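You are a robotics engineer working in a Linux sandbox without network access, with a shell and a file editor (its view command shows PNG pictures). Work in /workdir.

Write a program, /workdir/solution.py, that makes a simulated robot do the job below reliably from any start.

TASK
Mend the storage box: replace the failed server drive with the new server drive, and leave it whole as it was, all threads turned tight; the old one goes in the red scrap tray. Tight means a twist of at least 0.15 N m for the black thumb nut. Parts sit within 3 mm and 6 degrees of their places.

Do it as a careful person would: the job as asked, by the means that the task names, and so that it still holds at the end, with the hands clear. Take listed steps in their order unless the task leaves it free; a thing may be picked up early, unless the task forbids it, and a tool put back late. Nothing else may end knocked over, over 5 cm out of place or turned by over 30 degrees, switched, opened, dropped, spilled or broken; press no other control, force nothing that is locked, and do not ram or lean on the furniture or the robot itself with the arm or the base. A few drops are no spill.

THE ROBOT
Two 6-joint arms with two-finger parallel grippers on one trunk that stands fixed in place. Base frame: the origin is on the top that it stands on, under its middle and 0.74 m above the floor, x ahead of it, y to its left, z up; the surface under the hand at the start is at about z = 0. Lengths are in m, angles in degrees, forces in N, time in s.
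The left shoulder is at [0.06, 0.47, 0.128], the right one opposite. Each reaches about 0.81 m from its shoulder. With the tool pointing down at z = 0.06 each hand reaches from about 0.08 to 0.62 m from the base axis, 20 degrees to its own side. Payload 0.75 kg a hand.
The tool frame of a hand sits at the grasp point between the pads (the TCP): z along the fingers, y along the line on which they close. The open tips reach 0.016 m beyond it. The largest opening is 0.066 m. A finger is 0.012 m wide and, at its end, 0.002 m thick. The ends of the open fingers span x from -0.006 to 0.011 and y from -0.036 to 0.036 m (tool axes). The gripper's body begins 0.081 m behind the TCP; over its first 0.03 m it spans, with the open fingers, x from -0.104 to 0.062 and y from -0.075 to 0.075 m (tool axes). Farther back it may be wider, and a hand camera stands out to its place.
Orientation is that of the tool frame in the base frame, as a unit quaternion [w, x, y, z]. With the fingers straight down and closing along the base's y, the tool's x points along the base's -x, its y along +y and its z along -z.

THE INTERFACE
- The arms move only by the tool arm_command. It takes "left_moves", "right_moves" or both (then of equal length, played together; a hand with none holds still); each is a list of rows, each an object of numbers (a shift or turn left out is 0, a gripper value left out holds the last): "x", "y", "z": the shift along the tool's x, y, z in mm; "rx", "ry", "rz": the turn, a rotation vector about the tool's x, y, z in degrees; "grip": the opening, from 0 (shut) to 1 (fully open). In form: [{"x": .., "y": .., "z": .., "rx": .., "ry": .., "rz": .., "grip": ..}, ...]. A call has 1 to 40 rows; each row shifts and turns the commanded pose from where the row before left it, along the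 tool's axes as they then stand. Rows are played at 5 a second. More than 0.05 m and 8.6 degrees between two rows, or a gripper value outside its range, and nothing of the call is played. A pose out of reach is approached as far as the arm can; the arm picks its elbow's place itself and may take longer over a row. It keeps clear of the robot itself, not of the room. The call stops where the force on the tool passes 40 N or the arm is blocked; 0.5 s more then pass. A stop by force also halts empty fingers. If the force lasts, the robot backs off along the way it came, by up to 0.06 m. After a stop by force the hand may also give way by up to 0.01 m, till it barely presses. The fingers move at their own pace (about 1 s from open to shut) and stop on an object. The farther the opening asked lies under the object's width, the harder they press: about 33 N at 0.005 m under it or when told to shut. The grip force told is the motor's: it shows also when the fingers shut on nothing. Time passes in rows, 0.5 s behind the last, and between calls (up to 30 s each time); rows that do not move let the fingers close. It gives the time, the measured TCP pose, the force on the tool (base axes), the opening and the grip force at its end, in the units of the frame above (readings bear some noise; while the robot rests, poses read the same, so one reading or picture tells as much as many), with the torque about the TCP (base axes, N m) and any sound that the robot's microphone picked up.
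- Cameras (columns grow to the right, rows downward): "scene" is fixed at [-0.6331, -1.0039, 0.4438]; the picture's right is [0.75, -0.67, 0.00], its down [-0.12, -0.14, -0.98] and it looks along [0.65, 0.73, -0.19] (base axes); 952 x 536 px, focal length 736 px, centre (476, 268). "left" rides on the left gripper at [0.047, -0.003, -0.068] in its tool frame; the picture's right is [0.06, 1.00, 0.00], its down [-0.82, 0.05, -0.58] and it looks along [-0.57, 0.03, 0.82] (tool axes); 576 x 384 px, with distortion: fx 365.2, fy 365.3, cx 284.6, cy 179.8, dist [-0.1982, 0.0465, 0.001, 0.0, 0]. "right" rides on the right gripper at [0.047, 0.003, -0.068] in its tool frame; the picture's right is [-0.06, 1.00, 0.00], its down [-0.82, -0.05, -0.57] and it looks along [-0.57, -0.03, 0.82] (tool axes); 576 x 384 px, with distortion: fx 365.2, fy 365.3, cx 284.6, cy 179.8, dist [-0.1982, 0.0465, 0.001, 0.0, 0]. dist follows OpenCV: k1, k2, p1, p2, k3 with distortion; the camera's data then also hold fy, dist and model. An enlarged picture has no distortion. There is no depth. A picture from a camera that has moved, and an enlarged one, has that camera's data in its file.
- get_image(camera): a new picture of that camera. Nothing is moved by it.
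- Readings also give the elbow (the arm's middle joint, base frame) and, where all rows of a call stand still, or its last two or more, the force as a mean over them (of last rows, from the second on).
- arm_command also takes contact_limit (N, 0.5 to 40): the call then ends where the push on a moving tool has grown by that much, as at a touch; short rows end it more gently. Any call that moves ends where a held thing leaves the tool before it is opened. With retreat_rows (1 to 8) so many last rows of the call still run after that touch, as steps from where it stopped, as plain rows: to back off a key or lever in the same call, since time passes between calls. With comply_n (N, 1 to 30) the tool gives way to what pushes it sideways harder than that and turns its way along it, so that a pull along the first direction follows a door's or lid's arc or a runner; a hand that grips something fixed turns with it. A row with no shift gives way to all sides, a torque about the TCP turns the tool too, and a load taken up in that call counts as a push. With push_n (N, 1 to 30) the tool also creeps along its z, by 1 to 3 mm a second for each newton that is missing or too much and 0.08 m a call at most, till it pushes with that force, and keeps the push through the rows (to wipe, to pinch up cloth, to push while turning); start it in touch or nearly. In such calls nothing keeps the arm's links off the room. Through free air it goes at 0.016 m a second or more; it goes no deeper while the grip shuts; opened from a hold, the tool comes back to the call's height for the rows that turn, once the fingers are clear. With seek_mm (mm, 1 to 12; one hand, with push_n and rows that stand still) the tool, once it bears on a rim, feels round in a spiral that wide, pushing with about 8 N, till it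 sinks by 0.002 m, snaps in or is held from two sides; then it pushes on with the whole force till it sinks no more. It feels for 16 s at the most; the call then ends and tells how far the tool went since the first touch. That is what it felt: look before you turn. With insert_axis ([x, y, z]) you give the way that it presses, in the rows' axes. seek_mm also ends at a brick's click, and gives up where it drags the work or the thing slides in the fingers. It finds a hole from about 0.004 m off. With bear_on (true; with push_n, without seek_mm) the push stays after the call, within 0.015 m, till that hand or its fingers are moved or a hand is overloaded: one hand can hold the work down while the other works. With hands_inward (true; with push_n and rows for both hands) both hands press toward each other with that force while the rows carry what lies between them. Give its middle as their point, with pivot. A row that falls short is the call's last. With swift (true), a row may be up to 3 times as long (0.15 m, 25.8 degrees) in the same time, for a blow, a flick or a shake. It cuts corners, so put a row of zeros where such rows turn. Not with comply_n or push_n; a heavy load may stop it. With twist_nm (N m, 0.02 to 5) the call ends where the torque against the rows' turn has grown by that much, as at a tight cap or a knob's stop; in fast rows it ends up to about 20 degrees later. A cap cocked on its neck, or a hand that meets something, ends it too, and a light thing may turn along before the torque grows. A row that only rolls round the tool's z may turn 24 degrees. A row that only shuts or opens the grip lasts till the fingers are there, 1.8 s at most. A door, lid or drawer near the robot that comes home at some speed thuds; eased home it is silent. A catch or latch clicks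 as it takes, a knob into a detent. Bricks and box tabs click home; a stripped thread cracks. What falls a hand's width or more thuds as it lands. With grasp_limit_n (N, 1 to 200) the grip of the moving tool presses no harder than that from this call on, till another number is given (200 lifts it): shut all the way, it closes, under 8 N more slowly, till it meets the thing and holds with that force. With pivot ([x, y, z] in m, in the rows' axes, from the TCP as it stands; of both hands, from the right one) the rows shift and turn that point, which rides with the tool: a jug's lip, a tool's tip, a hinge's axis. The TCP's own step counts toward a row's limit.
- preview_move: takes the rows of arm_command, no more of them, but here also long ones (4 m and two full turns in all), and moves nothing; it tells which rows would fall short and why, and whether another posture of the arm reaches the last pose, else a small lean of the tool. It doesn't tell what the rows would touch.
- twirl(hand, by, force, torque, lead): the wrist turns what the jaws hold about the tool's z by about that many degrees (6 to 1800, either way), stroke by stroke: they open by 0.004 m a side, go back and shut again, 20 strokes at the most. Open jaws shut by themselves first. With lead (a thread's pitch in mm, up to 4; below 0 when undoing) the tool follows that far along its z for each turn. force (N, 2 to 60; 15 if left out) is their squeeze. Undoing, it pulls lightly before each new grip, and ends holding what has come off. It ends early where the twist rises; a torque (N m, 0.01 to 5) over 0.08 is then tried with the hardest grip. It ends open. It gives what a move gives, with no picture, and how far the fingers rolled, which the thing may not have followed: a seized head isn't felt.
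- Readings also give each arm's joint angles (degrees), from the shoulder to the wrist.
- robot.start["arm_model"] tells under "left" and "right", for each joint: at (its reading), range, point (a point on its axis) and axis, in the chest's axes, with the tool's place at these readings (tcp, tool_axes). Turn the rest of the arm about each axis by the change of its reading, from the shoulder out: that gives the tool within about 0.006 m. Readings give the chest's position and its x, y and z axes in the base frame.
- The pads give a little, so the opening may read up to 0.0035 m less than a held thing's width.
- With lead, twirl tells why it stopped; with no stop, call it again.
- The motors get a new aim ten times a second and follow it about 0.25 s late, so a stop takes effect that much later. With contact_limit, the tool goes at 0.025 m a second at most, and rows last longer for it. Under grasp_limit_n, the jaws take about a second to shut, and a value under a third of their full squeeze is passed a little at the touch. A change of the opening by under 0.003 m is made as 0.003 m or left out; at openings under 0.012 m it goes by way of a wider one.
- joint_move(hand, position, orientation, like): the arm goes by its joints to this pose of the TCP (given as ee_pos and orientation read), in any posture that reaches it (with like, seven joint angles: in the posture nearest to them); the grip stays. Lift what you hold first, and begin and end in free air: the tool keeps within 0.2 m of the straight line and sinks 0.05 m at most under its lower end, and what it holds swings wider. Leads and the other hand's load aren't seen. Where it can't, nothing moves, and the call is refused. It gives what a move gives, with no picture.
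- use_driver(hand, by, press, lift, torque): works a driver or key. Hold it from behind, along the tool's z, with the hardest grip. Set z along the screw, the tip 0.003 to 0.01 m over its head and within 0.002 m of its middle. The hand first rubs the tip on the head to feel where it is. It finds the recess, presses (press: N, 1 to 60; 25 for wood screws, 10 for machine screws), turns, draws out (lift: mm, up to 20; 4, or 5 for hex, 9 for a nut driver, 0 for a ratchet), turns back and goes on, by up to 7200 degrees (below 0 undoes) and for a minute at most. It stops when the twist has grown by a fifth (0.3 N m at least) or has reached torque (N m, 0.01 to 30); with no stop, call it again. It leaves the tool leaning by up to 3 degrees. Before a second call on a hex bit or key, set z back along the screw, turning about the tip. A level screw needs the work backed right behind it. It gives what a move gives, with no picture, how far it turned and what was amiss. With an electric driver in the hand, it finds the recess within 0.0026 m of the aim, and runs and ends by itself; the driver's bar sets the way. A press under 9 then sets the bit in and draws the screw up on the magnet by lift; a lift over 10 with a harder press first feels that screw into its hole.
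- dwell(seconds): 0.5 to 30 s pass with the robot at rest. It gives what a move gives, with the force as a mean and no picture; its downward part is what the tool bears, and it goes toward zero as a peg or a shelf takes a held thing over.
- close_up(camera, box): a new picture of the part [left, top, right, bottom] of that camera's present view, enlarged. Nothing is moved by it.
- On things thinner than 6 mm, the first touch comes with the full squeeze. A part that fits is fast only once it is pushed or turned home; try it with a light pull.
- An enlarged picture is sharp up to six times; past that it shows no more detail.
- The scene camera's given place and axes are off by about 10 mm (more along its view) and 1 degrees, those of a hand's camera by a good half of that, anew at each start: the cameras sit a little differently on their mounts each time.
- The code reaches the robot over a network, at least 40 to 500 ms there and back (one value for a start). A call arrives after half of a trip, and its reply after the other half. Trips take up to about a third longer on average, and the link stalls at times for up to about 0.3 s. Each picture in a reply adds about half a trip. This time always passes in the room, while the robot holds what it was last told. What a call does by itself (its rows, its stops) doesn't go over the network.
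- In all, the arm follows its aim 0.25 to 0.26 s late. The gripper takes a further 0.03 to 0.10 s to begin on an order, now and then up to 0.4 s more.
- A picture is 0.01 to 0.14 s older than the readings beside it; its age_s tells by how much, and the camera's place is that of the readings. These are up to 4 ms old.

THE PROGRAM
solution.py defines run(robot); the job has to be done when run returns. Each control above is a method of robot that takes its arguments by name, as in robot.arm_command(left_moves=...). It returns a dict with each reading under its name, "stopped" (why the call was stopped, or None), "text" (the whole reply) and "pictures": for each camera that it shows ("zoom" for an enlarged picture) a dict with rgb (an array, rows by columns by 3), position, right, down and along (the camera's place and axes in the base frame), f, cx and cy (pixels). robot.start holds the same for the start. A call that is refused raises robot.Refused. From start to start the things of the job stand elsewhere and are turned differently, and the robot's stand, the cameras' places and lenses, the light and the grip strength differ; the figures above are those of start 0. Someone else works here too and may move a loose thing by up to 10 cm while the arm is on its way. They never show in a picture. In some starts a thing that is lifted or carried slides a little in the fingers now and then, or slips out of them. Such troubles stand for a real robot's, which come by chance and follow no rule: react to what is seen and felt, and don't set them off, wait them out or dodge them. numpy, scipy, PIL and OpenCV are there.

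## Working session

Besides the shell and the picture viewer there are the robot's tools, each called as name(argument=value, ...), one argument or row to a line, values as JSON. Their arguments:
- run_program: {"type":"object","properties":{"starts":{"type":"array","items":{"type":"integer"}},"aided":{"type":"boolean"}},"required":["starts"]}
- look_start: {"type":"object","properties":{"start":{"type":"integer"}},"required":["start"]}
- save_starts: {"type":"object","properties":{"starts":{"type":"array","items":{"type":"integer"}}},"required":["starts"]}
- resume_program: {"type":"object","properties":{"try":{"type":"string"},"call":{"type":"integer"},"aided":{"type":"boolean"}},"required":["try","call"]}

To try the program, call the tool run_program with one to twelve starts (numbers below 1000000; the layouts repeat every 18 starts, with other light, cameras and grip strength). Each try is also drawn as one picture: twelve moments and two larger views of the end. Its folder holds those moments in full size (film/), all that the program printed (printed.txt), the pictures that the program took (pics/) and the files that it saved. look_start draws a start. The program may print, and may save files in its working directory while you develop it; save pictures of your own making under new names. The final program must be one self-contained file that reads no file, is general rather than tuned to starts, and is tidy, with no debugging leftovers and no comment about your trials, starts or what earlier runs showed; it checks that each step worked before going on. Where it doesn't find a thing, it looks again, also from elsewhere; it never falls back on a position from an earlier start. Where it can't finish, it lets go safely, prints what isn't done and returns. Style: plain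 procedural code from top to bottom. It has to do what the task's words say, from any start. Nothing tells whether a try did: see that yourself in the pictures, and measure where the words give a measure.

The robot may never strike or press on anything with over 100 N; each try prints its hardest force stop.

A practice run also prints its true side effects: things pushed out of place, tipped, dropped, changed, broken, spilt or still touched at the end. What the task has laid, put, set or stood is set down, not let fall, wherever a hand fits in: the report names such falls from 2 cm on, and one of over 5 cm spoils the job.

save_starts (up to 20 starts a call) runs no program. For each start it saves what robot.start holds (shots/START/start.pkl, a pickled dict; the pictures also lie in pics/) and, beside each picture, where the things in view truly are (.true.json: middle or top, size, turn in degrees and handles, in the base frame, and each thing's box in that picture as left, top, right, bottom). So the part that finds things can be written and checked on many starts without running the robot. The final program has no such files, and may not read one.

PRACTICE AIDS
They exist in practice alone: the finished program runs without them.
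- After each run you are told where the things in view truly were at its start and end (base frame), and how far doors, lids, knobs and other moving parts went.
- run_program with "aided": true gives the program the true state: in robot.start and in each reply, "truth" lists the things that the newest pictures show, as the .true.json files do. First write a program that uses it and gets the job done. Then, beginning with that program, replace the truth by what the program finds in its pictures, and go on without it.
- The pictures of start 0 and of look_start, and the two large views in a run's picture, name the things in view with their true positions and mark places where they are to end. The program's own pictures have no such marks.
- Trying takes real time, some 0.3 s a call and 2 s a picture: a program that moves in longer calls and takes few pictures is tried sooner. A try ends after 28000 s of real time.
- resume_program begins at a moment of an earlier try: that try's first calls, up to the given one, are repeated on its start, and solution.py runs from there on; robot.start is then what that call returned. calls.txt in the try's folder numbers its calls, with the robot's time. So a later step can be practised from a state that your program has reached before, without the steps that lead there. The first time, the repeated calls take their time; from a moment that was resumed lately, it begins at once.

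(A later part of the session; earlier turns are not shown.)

```bash
cd /workdir; ls dev; wc -l dev/p*.py
```

```text
__pycache__
build.py
core.py
ctl.py
devaid.py
ed.py
fit.py
hoodfits.pkl
kin.py
layouts.py
maps
p1_geom.py
p2_model.py
p3_see.py
p4_filter.py
p5_move.py
p6_find.py
p6_lost.py
p7_plan.py
p8_skills.py
p9_job.py
plot.py
r_bridge.py
rb.py
refine.py
sh.py
snap.sh
sp.py
stub.py
t_all.py
t_case.py
t_cls.py
t_col.py
t_crop.py
t_dims.py
t_ease.py
t_ends.py
t_err.py
t_ev.py
t_evi.py
t_find.py
t_finger.py
t_first.py
t_fit.py
t_grip.py
t_hb.py
t_hood.py
t_k.py
t_lost.py
t_low.py
t_map.py
t_pinch.py
t_plan.py
t_press.py
t_r14.py
t_reach.py
t_route.py
t_score.py
t_slides.py
t_spot.py
t_sum.py
t_surv.py
viz.py
x1.py
   133 dev/p1_geom.py
   144 dev/p2_model.py
   217 dev/p3_see.py
   159 dev/p4_filter.py
   187 dev/p5_move.py
   153 dev/p6_find.py
   153 dev/p6_lost.py
   317 dev/p7_plan.py
   599 dev/p8_skills.py
    96 dev/p9_job.py
    10 dev/plot.py
  2168 total
```

```bash
cd /workdir; cat dev/p1_*.py dev/p2_*.py
```

```text
"""Replace the failed drive of the storage box and put the box together again.

The hand cameras do all the finding. Every picture is matched against edge models of the parts, and a
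Kalman filter keeps both the places of the parts and the errors of the arms' readings up to date.
Lengths are in metres and angles in degrees; small offsets are six numbers in millimetres and degrees.
"""
import itertools

import cv2
import numpy as np
from scipy.spatial.transform import Rotation

SIDE = {"left": 1, "right": -1}
OTHER = {"left": "right", "right": "left"}
UPPER_ARM, FOREARM, HAND, ELBOW_BEND = 0.30594, 0.3, 0.1998, 11.31
JOINT_LOW = np.array([-100, -95, 27, -150, 12, -171])
JOINT_HIGH = np.array([100, 66, 165, 150, 122, 171])
ORIGIN = np.zeros(3)

S = {}  # all that the program knows during a run


class Trouble(Exception):
    """A step could not be done."""


# ---------------------------------------------------------------- geometry

def rot(vector):
    return cv2.Rodrigues(np.radians(np.asarray(vector, float)))[0]


def rotvec(R):
    return Rotation.from_matrix(R).as_rotvec(degrees=True)


def frame(place=ORIGIN, R=None):
    T = np.eye(4)
    T[:3, 3] = place
    if R is not None:
        T[:3, :3] = R
    return T


def flat(x, y, yaw, z=0.0):
    return frame([x, y, z], rot([0, 0, yaw]))


def inv(T):
    return frame(-T[:3, :3].T @ T[:3, 3], T[:3, :3].T)


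def apply(T, points):
    return np.asarray(points, float) @ T[:3, :3].T + T[:3, 3]


def unit(v):
    return v / (np.linalg.norm(v, axis=-1, keepdims=True) + 1e-12)


def heading(T):
    return np.degrees(np.arctan2(T[1, 0], T[0, 0]))


def tipping(v):
    """The shortest turn that makes the direction v point up."""
    return np.degrees(np.arccos(np.clip(v[2], -1, 1))) * unit(np.array([v[1] + 1e-9, -v[0], 0]))


def raised(T, height):
    return frame([0, 0, height]) @ T


def gap(A, B):
    """How far A lies from B, in base axes."""
    return np.r_[(A[:3, 3] - B[:3, 3]) * 1000, rotvec(A[:3, :3] @ B[:3, :3].T)]


def nudge(x, centre=ORIGIN):
    """The small motion x, turning about centre."""
    R = rot(x[3:])
    return frame(centre - R @ centre + np.asarray(x[:3]) / 1000, R)


def offset(A, B, centre=ORIGIN):
    """The nudge that takes A to B, in A's axes."""
    M = inv(A) @ B
    return np.r_[(apply(M, centre) - centre) * 1000, rotvec(M[:3, :3])]


def between(A, B, share):
    turn = rotvec(A[:3, :3].T @ B[:3, :3])
    return frame(A[:3, 3] + share * (B[:3, 3] - A[:3, 3]), A[:3, :3] @ rot(share * turn))


def downward(place, yaw, lean=0.0):
    """A tool pose with the camera looking toward yaw; lean swings the wrist back to the camera's side."""
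    return frame(place, rot([0, 0, yaw]) @ rot([0, -lean, 0]) @ np.diag([-1, 1, -1]))


def shoulder(hand):
    return np.array([0.06, 0.47 * SIDE[hand], 0.128])


def forward(hand, q):
    s = SIDE[hand]
    R = rot([0, 0, -s * q[0]])
    p = shoulder(hand) + R @ rot([0, q[1] + ELBOW_BEND, 0]) @ [0, 0, UPPER_ARM]
    R = R @ rot([0, q[1] + q[2], 0])
    p = p + R @ [0, 0, FOREARM]
    R = R @ rot([0, 0, -s * q[3]]) @ rot([0, q[4], 0]) @ rot([0, 0, -s * q[5]])
    return frame(p + R @ [0, 0, HAND], R)


def inverse(hand, T):
    """Joint angles, elbow up, for a tool pose; the arm is stretched toward a pose that is too far."""
    s = SIDE[hand]
    w = T[:3, 3] - HAND * T[:3, 2] - shoulder(hand)
    d = np.clip(np.linalg.norm(w), 0.05, UPPER_ARM + FOREARM - 1e-5)
    base = -s * np.degrees(np.arctan2(w[1], w[0]))
    slope = np.degrees(np.arctan2(np.hypot(w[0], w[1]), w[2]))
    upper = slope - np.degrees(np.arccos((UPPER_ARM**2 + d * d - FOREARM**2) / (2 * UPPER_ARM * d)))
    fore = slope + np.degrees(np.arccos((FOREARM**2 + d * d - UPPER_ARM**2) / (2 * FOREARM * d)))
    M = (rot([0, 0, -s * base]) @ rot([0, fore, 0])).T @ T[:3, :3]
    wrist = np.degrees([-s * np.arctan2(M[1, 2], M[0, 2]), np.arccos(np.clip(M[2, 2], -1, 1)),
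                        -s * np.arctan2(M[2, 1], -M[2, 0])])
    return np.r_[base, upper - ELBOW_BEND, fore - upper + ELBOW_BEND, wrist]


def joint_jacobian(hand, q):
    T = forward(hand, q)
    return np.array([gap(forward(hand, q + e), T) * 100 for e in np.eye(6) * 0.01]).T


# ---------------------------------------------------------------- models of the parts, in millimetres
# The box's frame: x along it, to the right for one who faces its front; y to its back; z up from the table.

TONE = {"hole": 0.0, "dark": 0.1, "blue": 0.4, "red": 0.4, "orange": 0.45, "grey": 0.5, "table": 0.6, "light": 0.9}
FINGER = np.array([[15.1, 26.3, -28], [8.6, -0.23, 15], [-2.7, 0.33, 16.4], [-16.7, 3.43, -33]]) / 1000
KNUCKLE = np.array([[-24, 5, -58], [-10, 60, -60], [22, 60, -50], [22, 45, -28]]) / 1000
FIT_FLOOR = np.array([0.15, 0.15, 0.15, 0.08, 0.08, 0.08])  # no match is trusted further than this
DEPTH_FLOOR = 0.005  # nor, along the line of sight, further than this share of the distance
ROD = 0.09


def box(x0, x1, y0, y1, z0, z1, colour):
    return "box", np.array([min(x0, x1), min(y0, y1), z0, max(x0, x1), max(y0, y1), z1]) / 1000, colour


def lump(*sizes):
    """A box with rounded edges: it hides things, but its outline is too vague to measure by."""
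    return ("lump",) + box(*sizes)[1:]


def cylinder(x, y, radius, z0, z1, colour):
    return "cylinder", np.array([x, y, radius, z0, z1]) / 1000, colour


def disc(x, y, radius, z, colour):
    return "disc", np.array([x, y, radius, z - 0.02, z + 0.02]) / 1000, colour


def shell(x, y, wall, height, floor, colour):
    return ([box(-x, x, (y - wall) * s, y * s, 0, height, colour) for s in BOTH]
            + [box((x - wall) * s, x * s, -y, y, 0, height, colour) for s in BOTH]
            + [box(1 - x, x - 1, 1 - y, y - 1, *floor, colour)])


def drive(stripe):
    return [box(-7.5, 7.5, -35, 35, 0, 100, "dark"), box(7.4, 7.55, -35, 35, 0, 99.9, "grey"),
            box(-6.1, 6.1, -31, 31, 99.9, 100.05, stripe)]


def gripper(opening):
    y, pieces = 500 * opening, ((-24, 24, 33, -81, -20), (-14, 14, 21, -20, 0), (-7, 11, 9, 0, 10), (-4, 9, 4, 10, 16))
    fingers = [box(x0, x1, s * y, s * (y + thick), z0, z1, "dark") for x0, x1, thick, z0, z1 in pieces for s in BOTH]
    rail, wrist = box(-42, 42, -75, 75, -115, -78, "dark"), box(-45, 45, -45, 45, -230, -115, "dark")
    return fingers + [rail, wrist, box(-108, -30, -30, 30, -165, -90, "dark"), box(25, 66, -22, 22, -100, -60, "dark")]


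def shifted(solids, T):
    """The solids of a part that sits squarely at T."""
    moved = []
    for kind, g, colour in solids:
        if len(g) == 6:
            corners = apply(frame(T[:3, 3], np.round(T[:3, :3])), g.reshape(2, 3))
            moved.append((kind, np.r_[corners.min(0), corners.max(0)], colour))
        else:
            moved.append((kind, np.r_[apply(T, [g[0], g[1], 0])[:2], g[2], g[3:] + T[2, 3]], colour))
    return moved


def bounds(solid):
    g = solid[1]
    return g.reshape(2, 3) if len(g) == 6 else np.array([np.r_[g[:2] - g[2], g[3]], np.r_[g[:2] + g[2], g[4]]])


def lattice(solids, step):
    """Points that fill the solids, about a step apart."""
    return np.vstack([list(itertools.product(*[np.linspace(a, b, int((b - a) / step) + 2) for a, b in bounds(solid).T]))
                      for solid in solids])


def corners_of(name):
    """The corners of a part's boxes, and points round the rims of its cylinders."""
    ring = np.array([rot([0, 0, turn])[:2, 0] for turn in range(0, 360, 15)])
    return np.vstack([lattice([(kind, g)], 1) if len(g) == 6 else [np.r_[p, z] for p in g[:2] + g[2] * ring for z in g[3:]]
                      for kind, g, _ in MODEL[name]])


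def centre_of(name):
    return (corners_of(name).min(0) + corners_of(name).max(0)) / 2


def resting(name, R):
    """The pose in which a part, turned by R, touches the table with its centre over the origin."""
    return frame(-np.r_[(R @ centre_of(name))[:2], (corners_of(name) @ R[2]).min()], R)


BOTH = (1, -1)
NUTS, BAYS = ("left nut", "right nut"), ("drive 1", "drive 2", "drive 3", "drive 4")
MODEL = {
    "chassis": [box(-109.8, 109.8, -51.7, 51.7, 0, 67.5, "dark")] + [cylinder(90 * s, 0, 2.5, 67.5, 156.5, "grey") for s in BOTH],
    "hood": shell(110, 52, 3, 83, (80, 83), "light") + [lump(-36, 36, -8, 8, 101, 112, "dark")]
            + [lump(24 * s, 36 * s, -7.5, 7.5, 83, 101, "dark") for s in BOTH],
    "bridge": [box(-100, 100, -26, 26, 0, 3, "light")]
              + [box(1.2 * s, 50.6 * s, -24.8, 24.8, 3, 17.5, "dark") for s in BOTH]
              + [disc(26 * s, 0, 5.3, 17.6, "light") for s in BOTH] + [cylinder(90 * s, 0, 7.9, 3, 18, "light") for s in BOTH],
    "bar": [box(-100, 100, -12, 12, 2, 14, "orange"), lump(-78, 78, -12, 12, 0, 2, "dark")],
    "tray": shell(70, 85, 5, 35, (0, 4), "red"),
    "holder": [box(-22, 22, -50, 50, 0, 4, "dark"), box(-12, 12, -40, 40, 4, 30, "dark")],
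    "old drive": drive("red"),
    **{name: drive("blue") for name in BAYS + ("new drive",)},
    **{name: [cylinder(0, 0, 11.9, 3, 15, "dark"), cylinder(0, 0, 7.5, 0, 3, "dark")] for name in NUTS},
}
SEAT = {"hood": frame([0, 0, 0.068]), "bridge": frame([0, 0, 0.130]), "bar": frame([0, 0, 0.116]),
        "left nut": frame([-ROD, 0, 0.151]), "right nut": frame([ROD, 0, 0.151]),
        **{name: frame([0.036 * k - 0.054, 0, 0.016]) for k, name in enumerate(BAYS)}}

FULL_OPENING = 0.066
GRIPPER, FOREARM_SHAPE = gripper(FULL_OPENING), [box(-35, 35, -35, 35, -300, 30, "dark")]
GRIPPER_POINTS, FOREARM_POINTS = lattice(GRIPPER, 0.03), lattice(FOREARM_SHAPE, 0.04)

# How each part is taken: the grasp point's height over its foot, the tool's turns and leans, how far aside of the middle
# it may be held at need, the opening before the grip, the width in it, and the lift that frees the part from the box.
GRIP = {
    "hood": dict(height=0.103, turns=(0, 180), leans=(0, 10, 20, 30, -10), aside=0, opening=0.045, width=0.0147, lift=0.10),
    "bridge": dict(height=0.0195, turns=(0, 180), leans=(0, 10, -10), aside=0.026, opening=0.066, width=0.05, lift=0.04),
    "bar": dict(height=0.0185, turns=(0, 180), leans=(0, 10, -10), aside=0.06, opening=0.04, width=0.023, lift=0.055),
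    **{name: dict(height=0.096, turns=(90, -90), leans=(0, 10, 20, 30, -10), aside=0, opening=0.024, width=0.0145, lift=0.11)
       for name in ("old drive", "new drive")},
    **{name: dict(height=0.0195, turns=range(0, 360, 30), leans=(0,), aside=0, opening=0.04, width=0.022, lift=0.02)
       for name in NUTS},
}
# For a fallen part: where it may be pinched (a point, the turn from its y to the line between the pads, the width there),
# the sides that it can stand on (as turns about its z), and how far it may lean when it is set on its foot.
ACROSS, THROUGH = ORIGIN, np.array([90, 0, 0])
PINCHES = {
    "hood": [([0, 0, 106.5], [turn, 0, 0], 14) for turn in (0, 25, -25, 60, -60)] + [([0, 50.5 * s, 14], ACROSS, 2) for s in BOTH],
    "bridge": [([x, 0, 9.5], ACROSS, 50) for x in (0, 35, -35)] + [([26 * s, 16 * t, 9], THROUGH, 17) for s in BOTH for t in BOTH],
    "bar": [([x, 0, z], turn, width) for x in (0, 45, -45) for z, turn, width in ((8.5, ACROSS, 23), (6, ACROSS, 23), (7, THROUGH, 13))],
    **{name: [([0, y, z], [0, 0, 90], 14.5) for y in (0, 21, -21) for z in (14, 50, 86)] for name in ("old drive", "new drive")},
    **{name: [([0, 0, z], [0, 0, turn], 22) for z in (6.5, 9) for turn in range(0, 180, 30)] for name in NUTS},
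}
SIDES = {"hood": (0, 90, 180, 270), "bridge": (), **{name: (90, 270) for name in ("bar", "old drive", "new drive")},
         **{name: range(0, 360, 30) for name in NUTS}}
TOPPLE = {"hood": 10, "bridge": 60, "bar": 60, "old drive": 0, "new drive": 0, **{name: 35 for name in NUTS}}
PAD = 0.01  # how far beyond the TCP the pads bear on a part
FULL_TRAY = [box(-45, 45, -70, 70, 0, 105, "red")]  # the room that the old drive may take up in the tray
OPEN_POINTS = {name: lattice(gripper(grip["opening"]), 0.025) for name, grip in GRIP.items()}
ON_RODS = {"bar": 0.039, "bridge": 0.027, "hood": 0.008}  # how far over its seat each would lie on the rods' tips
STROKE, PITCH, TIGHT = 300, 0.0008, 0.235  # the twist aimed at has a margin over the 0.15 N m asked for

SLACK = np.array([0.04, 0.03, 0.04, 0.1, 0.07, 0.1])
STIFFNESS = np.array([0.75, 4.4, 3.6, 0.9, 1.9, 0.31])
FIXED, SEATED = np.zeros(6), np.array([0.4, 0.4, 0.2, 0.1, 0.1, 0.2])
AREA, CELL, HIGHEST = np.array([[-0.15, -1.0], [0.75, 1.0]]), 0.005, 0.28
```

```bash
cd /workdir; cat dev/p3_*.py dev/p4_*.py
```

```text
# ---------------------------------------------------------------- matching models to pictures

def project(pic, points):
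    x, y = points[..., 0] / points[..., 2], points[..., 1] / points[..., 2]
    if pic.get("dist") is not None:
        k1, k2, p1, p2 = pic["dist"][:4]
        r2 = x * x + y * y
        g = 1 + k1 * r2 + k2 * r2 * r2
        x, y = x * g + 2 * p1 * x * y + p2 * (r2 + 2 * x * x), y * g + p1 * (r2 + 2 * y * y) + 2 * p2 * x * y
    return np.stack([pic["f"] * x + pic["cx"], pic.get("fy", pic["f"]) * y + pic["cy"]], -1)


def in_view(pic, points, border=3):
    """The pixels of points given in camera axes, and which of them the picture shows."""
    ahead = (points[..., 2] > 0.02) & (np.hypot(points[..., 0], points[..., 1]) < 1.3 * points[..., 2])
    u = project(pic, np.where(ahead[..., None], points, [0, 0, 1.0]))
    size = np.array(pic["rgb"].shape[1::-1])
    seen = ahead & (u > border).all(-1) & (u < size - 1 - border).all(-1)
    u = np.clip(u, 0, size - 1)
    if "hidden" in pic:
        seen &= pic["hidden"][u[..., 1].astype(int), u[..., 0].astype(int)] == 0
    return u, seen


def cast(solids, eye, rays):
    """Where rays from eye first meet the solids, with the number of the solid and the face that they meet."""
    reach, which, face = np.full(len(rays), np.inf), np.full(len(rays), -1), np.full(len(rays), -1)
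    rays = np.where(np.abs(rays) < 1e-9, 1e-9, rays)
    for k, (_, g, _) in enumerate(solids):
        if len(g) == 6:
            a, b = (g[:3] - eye) / rays, (g[3:] - eye) / rays
            near = np.minimum(a, b)
            enter, leave, side = near.max(1), np.maximum(a, b).min(1), near.argmax(1)
        else:
            e = eye[:2] - g[:2]
            square, along = rays[:, 0]**2 + rays[:, 1]**2, rays[:, :2] @ e
            root = along * along - square * (e @ e - g[2]**2)
            half = np.sqrt(np.maximum(root, 0))
            a, b = (g[3] - eye[2]) / rays[:, 2], (g[4] - eye[2]) / rays[:, 2]
            cap, wall = np.minimum(a, b), (-along - half) / square
            enter, side = np.maximum(cap, wall), np.where(cap > wall, 2, 3)
            leave = np.where(root > 0, np.minimum(np.maximum(a, b), (half - along) / square), -np.inf)
        hit = (enter < leave) & (enter > 0) & (enter < reach)
        reach[hit], which[hit], face[hit] = enter[hit], k, side[hit]
    return reach, which, face


def tones(solids):
    return np.array([TONE[colour] for _, _, colour in solids] + [TONE["table"]])


def outline(solids, eye, focal):
    """Points about five pixels apart along all edges of the solids, and their directions."""
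    points, ways = [], []

    def count(middle, length, least):
        return int(np.clip(length * focal / max(np.linalg.norm(middle - eye), 0.04) / 5, least, 150))

    def add_line(p, q):
        n = count((p + q) / 2, np.linalg.norm(q - p), 1)
        points.append(p + np.outer((np.arange(n) + 0.5) / n, q - p))
        ways.append(np.tile(unit(q - p), (n, 1)))

    for kind, g, _ in solids:
        if kind == "box":
            for a, i, j in itertools.product(range(3), (0, 3), (0, 3)):
                p = g[:3].copy()
                p[a - 1], p[a - 2] = g[(a - 1) % 3 + i], g[(a - 2) % 3 + j]
                add_line(p, p + np.eye(3)[a] * (g[a + 3] - g[a]))
        for z in {"cylinder": g[3:], "disc": g[4:]}.get(kind, ()):
            t = np.linspace(0, 2 * np.pi, count(np.r_[g[:2], z], 8 * g[2], 10), endpoint=False)
            points.append(np.c_[g[0] + g[2] * np.cos(t), g[1] + g[2] * np.sin(t), 0 * t + z])
            ways.append(np.c_[-np.sin(t), np.cos(t), 0 * t])
        if kind == "cylinder":
            e = eye[:2] - g[:2]
            for s in (1, -1):
                t = np.arctan2(e[1], e[0]) + s * np.arccos(min(1, g[2] / np.linalg.norm(e)))
                flank = g[:2] + g[2] * np.array([np.cos(t), np.sin(t)])
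                add_line(np.r_[flank, g[3]], np.r_[flank, g[4]])
    return np.vstack(points), np.vstack(ways)


def pixels(pic, T, points, ways):
    """The pixels of edge points, and the directions across the edges."""
    u = project(pic, apply(T, points))
    t = unit(project(pic, apply(T, points + 1e-4 * ways)) - u)
    return u, np.c_[-t[:, 1], t[:, 0]]


def visible_edges(pic, solids, T, others):
    """The edge points that should show, with the sense of their contrast and their weight."""
    eye = inv(T)[:3, 3]
    points, ways = outline(solids, eye, pic["f"])
    seen = in_view(pic, apply(T, points))[1]
    points, ways = points[seen], ways[seen]
    Q = apply(T, points)
    across = np.c_[pixels(pic, T, points, ways)[1], 0 * Q[:, 0]] * Q[:, 2:] * 1.2 / pic["f"]
    rays = np.vstack([Q, Q - across, Q + across])
    reach, which, face = cast(solids, eye, rays @ T[:3, :3])
    tone = tones(solids)[which]
    for more, pose in others:
        reach2, which, face2 = cast(more, inv(pose)[:3, 3], rays @ pose[:3, :3])
        hit = reach2 < reach
        reach[hit], tone[hit], face[hit] = reach2[hit], tones(more)[which[hit]], face2[hit] + 10
    depth = (np.minimum(reach, 99).reshape(3, -1) - 1) * np.linalg.norm(Q, axis=1)
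    contrast, face = np.diff(tone.reshape(3, -1)[1:], axis=0)[0], face.reshape(3, -1)
    keep = (depth[0] > -0.0003) & ((contrast != 0) | (face[1] != face[2]) | (np.abs(depth[1] - depth[2]) > 0.004))
    weight = np.where(contrast != 0, 1, 0.3) * np.linalg.norm(np.cross(ways, unit(points - eye)), axis=1)
    return points[keep], ways[keep], (np.sign(contrast) * (np.abs(contrast) > 0.33))[keep], weight[keep]


def edge_strength(pic, u, normals, sense, reach):
    """The strength of an edge at each half pixel along the normals."""
    if "channels" not in pic:
        r, g, b = cv2.split(cv2.GaussianBlur(pic["rgb"].astype(np.float32), (0, 0), 0.7))
        pic["channels"] = np.dstack([0.299 * r + 0.587 * g + 0.114 * b, g - (r + b) / 2, 0.7 * (r - b)])
    steps = np.arange(-reach - 1, reach + 1.01, 0.5)
    profile = 0
    for along in (-1.5, 0, 1.5):
        start = u + along * np.c_[normals[:, 1], -normals[:, 0]]
        xy = (start[:, None] + steps[None, :, None] * normals[:, None]).astype(np.float32)
        profile = profile + cv2.remap(pic["channels"], xy, None, cv2.INTER_CUBIC, borderMode=cv2.BORDER_REPLICATE) / 3
    slope = profile[:, 2:] - profile[:, :-2]
    return steps[1:-1], np.linalg.norm(slope, axis=2) * (slope[..., 0] * sense[:, None] >= 0)


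def edge_candidates(pic, u, normals, sense, reach):
    """The places and the worth of the four strongest edges along each normal."""
    steps, strength = edge_strength(pic, u, normals, sense, reach)
    a, b, c = strength[:, :-2], strength[:, 1:-1], strength[:, 2:]
    peak = np.where((b > a) & (b >= c) & (b > 2.5), b, 0)
    place = steps[1:-1] + 0.25 * (a - c) / np.minimum(a - 2 * b + c, -1e-6)
    best = np.argsort(-peak, axis=1)[:, :4]
    peak, place = np.take_along_axis(peak, best, 1), np.take_along_axis(place, best, 1)
    return np.where(peak > 0, place, 0), peak**2 / (peak**2 + 64)


def edge_jacobian(pic, T, points, normals, centre):
    u = project(pic, apply(T, points))
    moved = [project(pic, apply(T @ nudge(e, centre), points)) for e in np.eye(6) * 1e-3]
    return u, ((np.array(moved) - u) * normals).sum(2).T * 1e3


def coarse_match(pic, edges, T, centre, doubt):
    """Of many poses that the doubt allows, the one whose edges best meet those of the picture."""
    points, ways, sense, weight = edges
    u, normals = pixels(pic, T, points, ways)
    J = edge_jacobian(pic, T, points, normals, centre)[1] @ np.linalg.cholesky(doubt)
    _, spread, axes = np.linalg.svd(J / np.sqrt(len(J)), full_matrices=False)
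    reach = int(min(4 * np.linalg.norm(spread) + 4, 90))
    steps, strength = edge_strength(pic, u, normals, sense, reach)
    strength = (strength**2 / (strength**2 + 150)).astype(np.float32)
    rng, rows = np.random.default_rng(0), np.arange(len(u))
    best, scatter = np.zeros((1, 6)), np.full(6, 1.3)
    for blur in np.geomspace(max(spread[0] / 4, 1.5), 1.2, 4):
        smooth = cv2.GaussianBlur(strength, (int(blur * 6) * 2 + 1, 1), blur * 2) * weight[:, None]
        tries = np.vstack([best, best[rng.integers(len(best), size=2500)] + rng.normal(size=(2500, 6)) * scatter @ axes])
        column = np.clip(np.round((tries @ J.T - steps[0]) * 2).astype(int), 0, len(steps) - 1)
        worth = smooth[rows, column].sum(1) * (1 - 0.004 * (tries**2).sum(1))
        best, scatter = tries[np.argsort(-worth)[:25]], np.minimum(0.8, 1.2 * blur / (spread + 1e-6))
    return T @ nudge(np.linalg.cholesky(doubt) @ best[0], centre)


def match(pic, edges_at, expected, centre, doubt):
    """Fit a model's edges to a picture, starting from its expected pose in camera axes."""
    T, prior = expected, np.linalg.inv(doubt)
    edges = edges_at(T)
    if len(edges[0]) < 12:
        return None
    T = coarse_match(pic, edges, T, centre, doubt)
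    for reach, width in ((8, 2.5), (4, 1.3), (3, 0.7)):
        points, ways, sense, weight = edges_at(T)
        if len(points) < 12:
            return None
        start, normals = pixels(pic, T, points, ways)
        places, worth = edge_candidates(pic, start, normals, sense, reach)
        for _ in range(5):
            u, J = edge_jacobian(pic, T, points, normals, centre)
            miss = places - ((u - start) * normals).sum(1)[:, None]
            chance = worth * np.exp(-0.5 * (miss / width)**2)
            share = chance / (chance.sum(1, keepdims=True) + 0.15) * weight[:, None] / (6 * width**2)
            info, pull = (J.T * share.sum(1)) @ J, J.T @ (share * miss).sum(1)
            step = np.linalg.solve(info + prior, pull - prior @ offset(expected, T, centre))
            last, T = T, T @ nudge(step, centre)
    good = chance.max(1) > 0.15
    telling = weight[:, None] * J[:, :2]**2  # how much each point tells of the place along the model's x and y
    spare = 2 * telling.max(0) + 1e-9
    return {"pose": last, "info": info, "pull": pull, "score": good @ weight / weight.sum(), "count": good @ weight,
            "pixels": u, "good": good,
            "each way": ((good @ telling + spare) / (telling.sum(0) + spare)).min()}


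def finger_edges(pic, T, width):
    points, ways, sense = [], [], []
    for s in (1, -1):
        corners = FINGER * [1, s, 1] + [0, s * width / 2, 0]
        for p, q, shares in zip(corners, corners[1:], ((0.3, 0.95, 30), (0.2, 0.8, 8), (0.05, 0.95, 40))):
            points.append(p + np.outer(np.linspace(*shares), q - p))
            ways.append(np.tile(unit(q - p), (shares[2], 1)))
            sense.append(np.full(shares[2], s))
    points, ways, sense = np.vstack(points), np.vstack(ways), np.concatenate(sense)
    seen = in_view({k: v for k, v in pic.items() if k != "hidden"}, apply(T, points))[1]
    return points[seen], ways[seen], sense[seen], np.ones(seen.sum())


def finger_mask(pic, T, width):
    mask = np.zeros(pic["rgb"].shape[:2], np.uint8)
    corners = np.vstack([FINGER, KNUCKLE, FINGER[:1]])
    rim = np.vstack([np.linspace(p, q, 12) for p, q in zip(corners, corners[1:])])
    for s in (1, -1):
        Q = apply(T, rim * [1, s, 1] + [0, s * width / 2, 0])
        Q[:, 2] = np.maximum(Q[:, 2], np.hypot(Q[:, 0], Q[:, 1]) / 1.5)
        cv2.fillPoly(mask, [np.round(project(pic, Q)).astype(np.int32)], 1)
    grow = 2 * int(pic["f"] / 73) + 1
    return cv2.dilate(mask, np.ones((grow, grow), np.uint8))


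# ---------------------------------------------------------------- the filter
# Its blocks: for each arm the joints' offsets, their slack, their sag and the camera's mounting;
# for each part a nudge of its pose, which is given relative to its owner (a part, a hand or the table).

def add_block(name, spread, mean=0.0):
    """Start a block of the filter afresh."""
    if name not in S["block"]:
        S["block"][name] = np.arange(len(S["x"]), len(S["x"]) + 6)
        S["x"], S["P"] = np.pad(S["x"], (0, 6)), np.pad(S["P"], (0, 6))
    k = S["block"][name]
    S["P"][k], S["P"][:, k], S["x"][k] = 0, 0, mean
    loosen(name, spread)


def loosen(name, spread):
    k = S["block"][name]
    S["P"][k, k] += np.square(spread)


def give(name, spread, centre=ORIGIN):
    """Allow for a part having moved by about the spread, in its owner's axes."""
    k, T = S["block"][name], S["parts"][name]["pose"]
    ways = np.array([offset(T, nudge(e, centre) @ T) for e in np.diag(spread) * 0.01]) * 100
    S["P"][np.ix_(k, k)] += ways.T @ ways


def value(name):
    return S["x"][S["block"][name]]


def put(name, pose, spread, owner=None):
    """Enter a part at a pose relative to its owner."""
    add_block(name, spread)
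    S["parts"][name] = {"pose": pose, "owner": owner}


def joint_error(hand, q):
    lever = np.sin(np.radians([0, q[1] + ELBOW_BEND, q[1] + q[2], 0, q[1] + q[2] + q[4], 0]))
    return value(hand + " offset") + value(hand + " slack") + value(hand + " sag") * lever


def where(name):
    """The believed pose of a part, of a hand, or of a hand's camera, in the base frame."""
    if name is None:
        return np.eye(4)
    if name in SIDE:
        q = S[name]["q"]
        return forward(name, q + joint_error(name, q))
    if name.endswith(" camera"):
        hand = name.split()[0]
        return where(hand) @ S[hand]["mount"] @ nudge(value(name))
    part = S["parts"][name]
    return where(part["owner"]) @ part["pose"] @ nudge(value(name))


def blocks_of(name):
    if name is None:
        return set()
    if name in SIDE:
        return {name + " offset", name + " slack", name + " sag"}
    return {name} | blocks_of(name.split()[0] if name.endswith(" camera") else S["parts"][name]["owner"])


def relative(base, name, centre=ORIGIN):
    """The pose of name in base's axes, and its derivative by the filter's state."""
    T = inv(where(base)) @ where(name)
    J = np.zeros((6, len(S["x"])))
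    for block in blocks_of(base) ^ blocks_of(name):
        for k in S["block"][block]:
            S["x"][k] += 1e-3
            J[:, k] = offset(T, inv(where(base)) @ where(name), centre) * 1e3
            S["x"][k] -= 1e-3
    return T, J


def absorb(base, name, centre, pose, info, pull=np.zeros(6)):
    """Take in a measurement of name in base's axes: a pose, its information and the fit's remaining pull."""
    before, P = S["x"].copy(), S["P"]
    for _ in range(3):
        T, J = relative(base, name, centre)
        gain = P @ J.T @ np.linalg.inv(np.eye(6) + info @ J @ P @ J.T)
        S["x"] = before + gain @ (pull + info @ (offset(T, pose, centre) + J @ (S["x"] - before)))
    P = P - gain @ info @ J @ P
    S["P"] = (P + P.T) / 2


def hand_to(name, owner, spread):
    """Give a part another owner, where it stands."""
    T, J = relative(owner, name)
    k = S["block"][name]
    change = np.eye(len(S["x"]))
    change[k] = J
    S["P"], S["x"][k] = change @ S["P"] @ change.T, 0
    S["parts"][name] = {"pose": T, "owner": owner}
    loosen(name, spread)


def mask_picture(pic):
    """Mark what the fingers hide and what glare has wiped out."""
    hand = pic["hand"]
    glare = cv2.erode((pic["rgb"].min(2) > 248).astype(np.uint8), np.ones((5, 5)))
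    pic["hidden"] = glare | finger_mask(pic, inv(where(hand + " camera")) @ where(hand), S[hand]["width"])


def picture(hand, box=None):
    if box is None:
        pic = dict(S["robot"].get_image(camera=hand)["pictures"][hand])
    else:
        pic = dict(S["robot"].close_up(camera=hand, box=[int(b) for b in box])["pictures"]["zoom"])
    pic.update(hand=hand, q=S[hand]["q"], eye=inv(where(hand + " camera")))
    mask_picture(pic)
    return pic


def measure(pic, name, edges_at, centre, least, each_way=0.0):
    """Match a model and, if enough of its edges show, also along each of its two axes, let the filter learn from it."""
    camera = pic["hand"] + " camera"
    T, J = relative(camera, name, centre)
    found = match(pic, edges_at, T, centre, 1.5 * J @ S["P"] @ J.T + np.diag(FIT_FLOOR**2 * 4))
    if found is None or found["score"] < least or found["each way"] < each_way:
        return None
    depth = np.r_[DEPTH_FLOOR * 1000 * (centre - inv(T)[:3, 3]), 0, 0, 0]
    soften = np.linalg.inv(np.eye(6) + found["info"] @ (np.diag(FIT_FLOOR**2) + np.outer(depth, depth)))
    absorb(camera, name, centre, found["pose"], soften @ found["info"], soften @ found["pull"])
    return found


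def see_fingers(pic):
    hand = pic["hand"]
    found = measure(pic, hand, lambda T: finger_edges(pic, T, S[hand]["width"]), ORIGIN, 0.6)
    mask_picture(pic)
    return found


def riders(name):
    """The parts that sit in their places on a part, or that a hand holds."""
    return [n for n, part in S["parts"].items() if part["owner"] == name]


def assembly(name):
    return MODEL[name] + [solid for n in riders(name) for solid in shifted(MODEL[n], inv(where(name)) @ where(n))]


def surroundings(hand, eye, name):
    """All that may hide a part from a hand's camera, or lie behind it."""
    others = [(MODEL[n], eye @ where(n)) for n, part in S["parts"].items() if name not in (n, part["owner"])]
    return others + [(gripper(S[OTHER[hand]]["width"]), eye @ where(OTHER[hand]))]


def see(pic, name, least=0.65):
    """Match a part, with all that sits in place on it, to a picture."""
    eye = inv(where(pic["hand"] + " camera"))
    solids, others = assembly(name), surroundings(pic["hand"], eye, name)
    points = visible_edges(pic, solids, eye @ where(name), others)[0]
    if len(points) < 12:
        return None
    loose = S["parts"][name]["owner"] is None and name != "chassis"
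    return measure(pic, name, lambda T: visible_edges(pic, solids, T, others), points.mean(0), least, 0.35 * loose)
```

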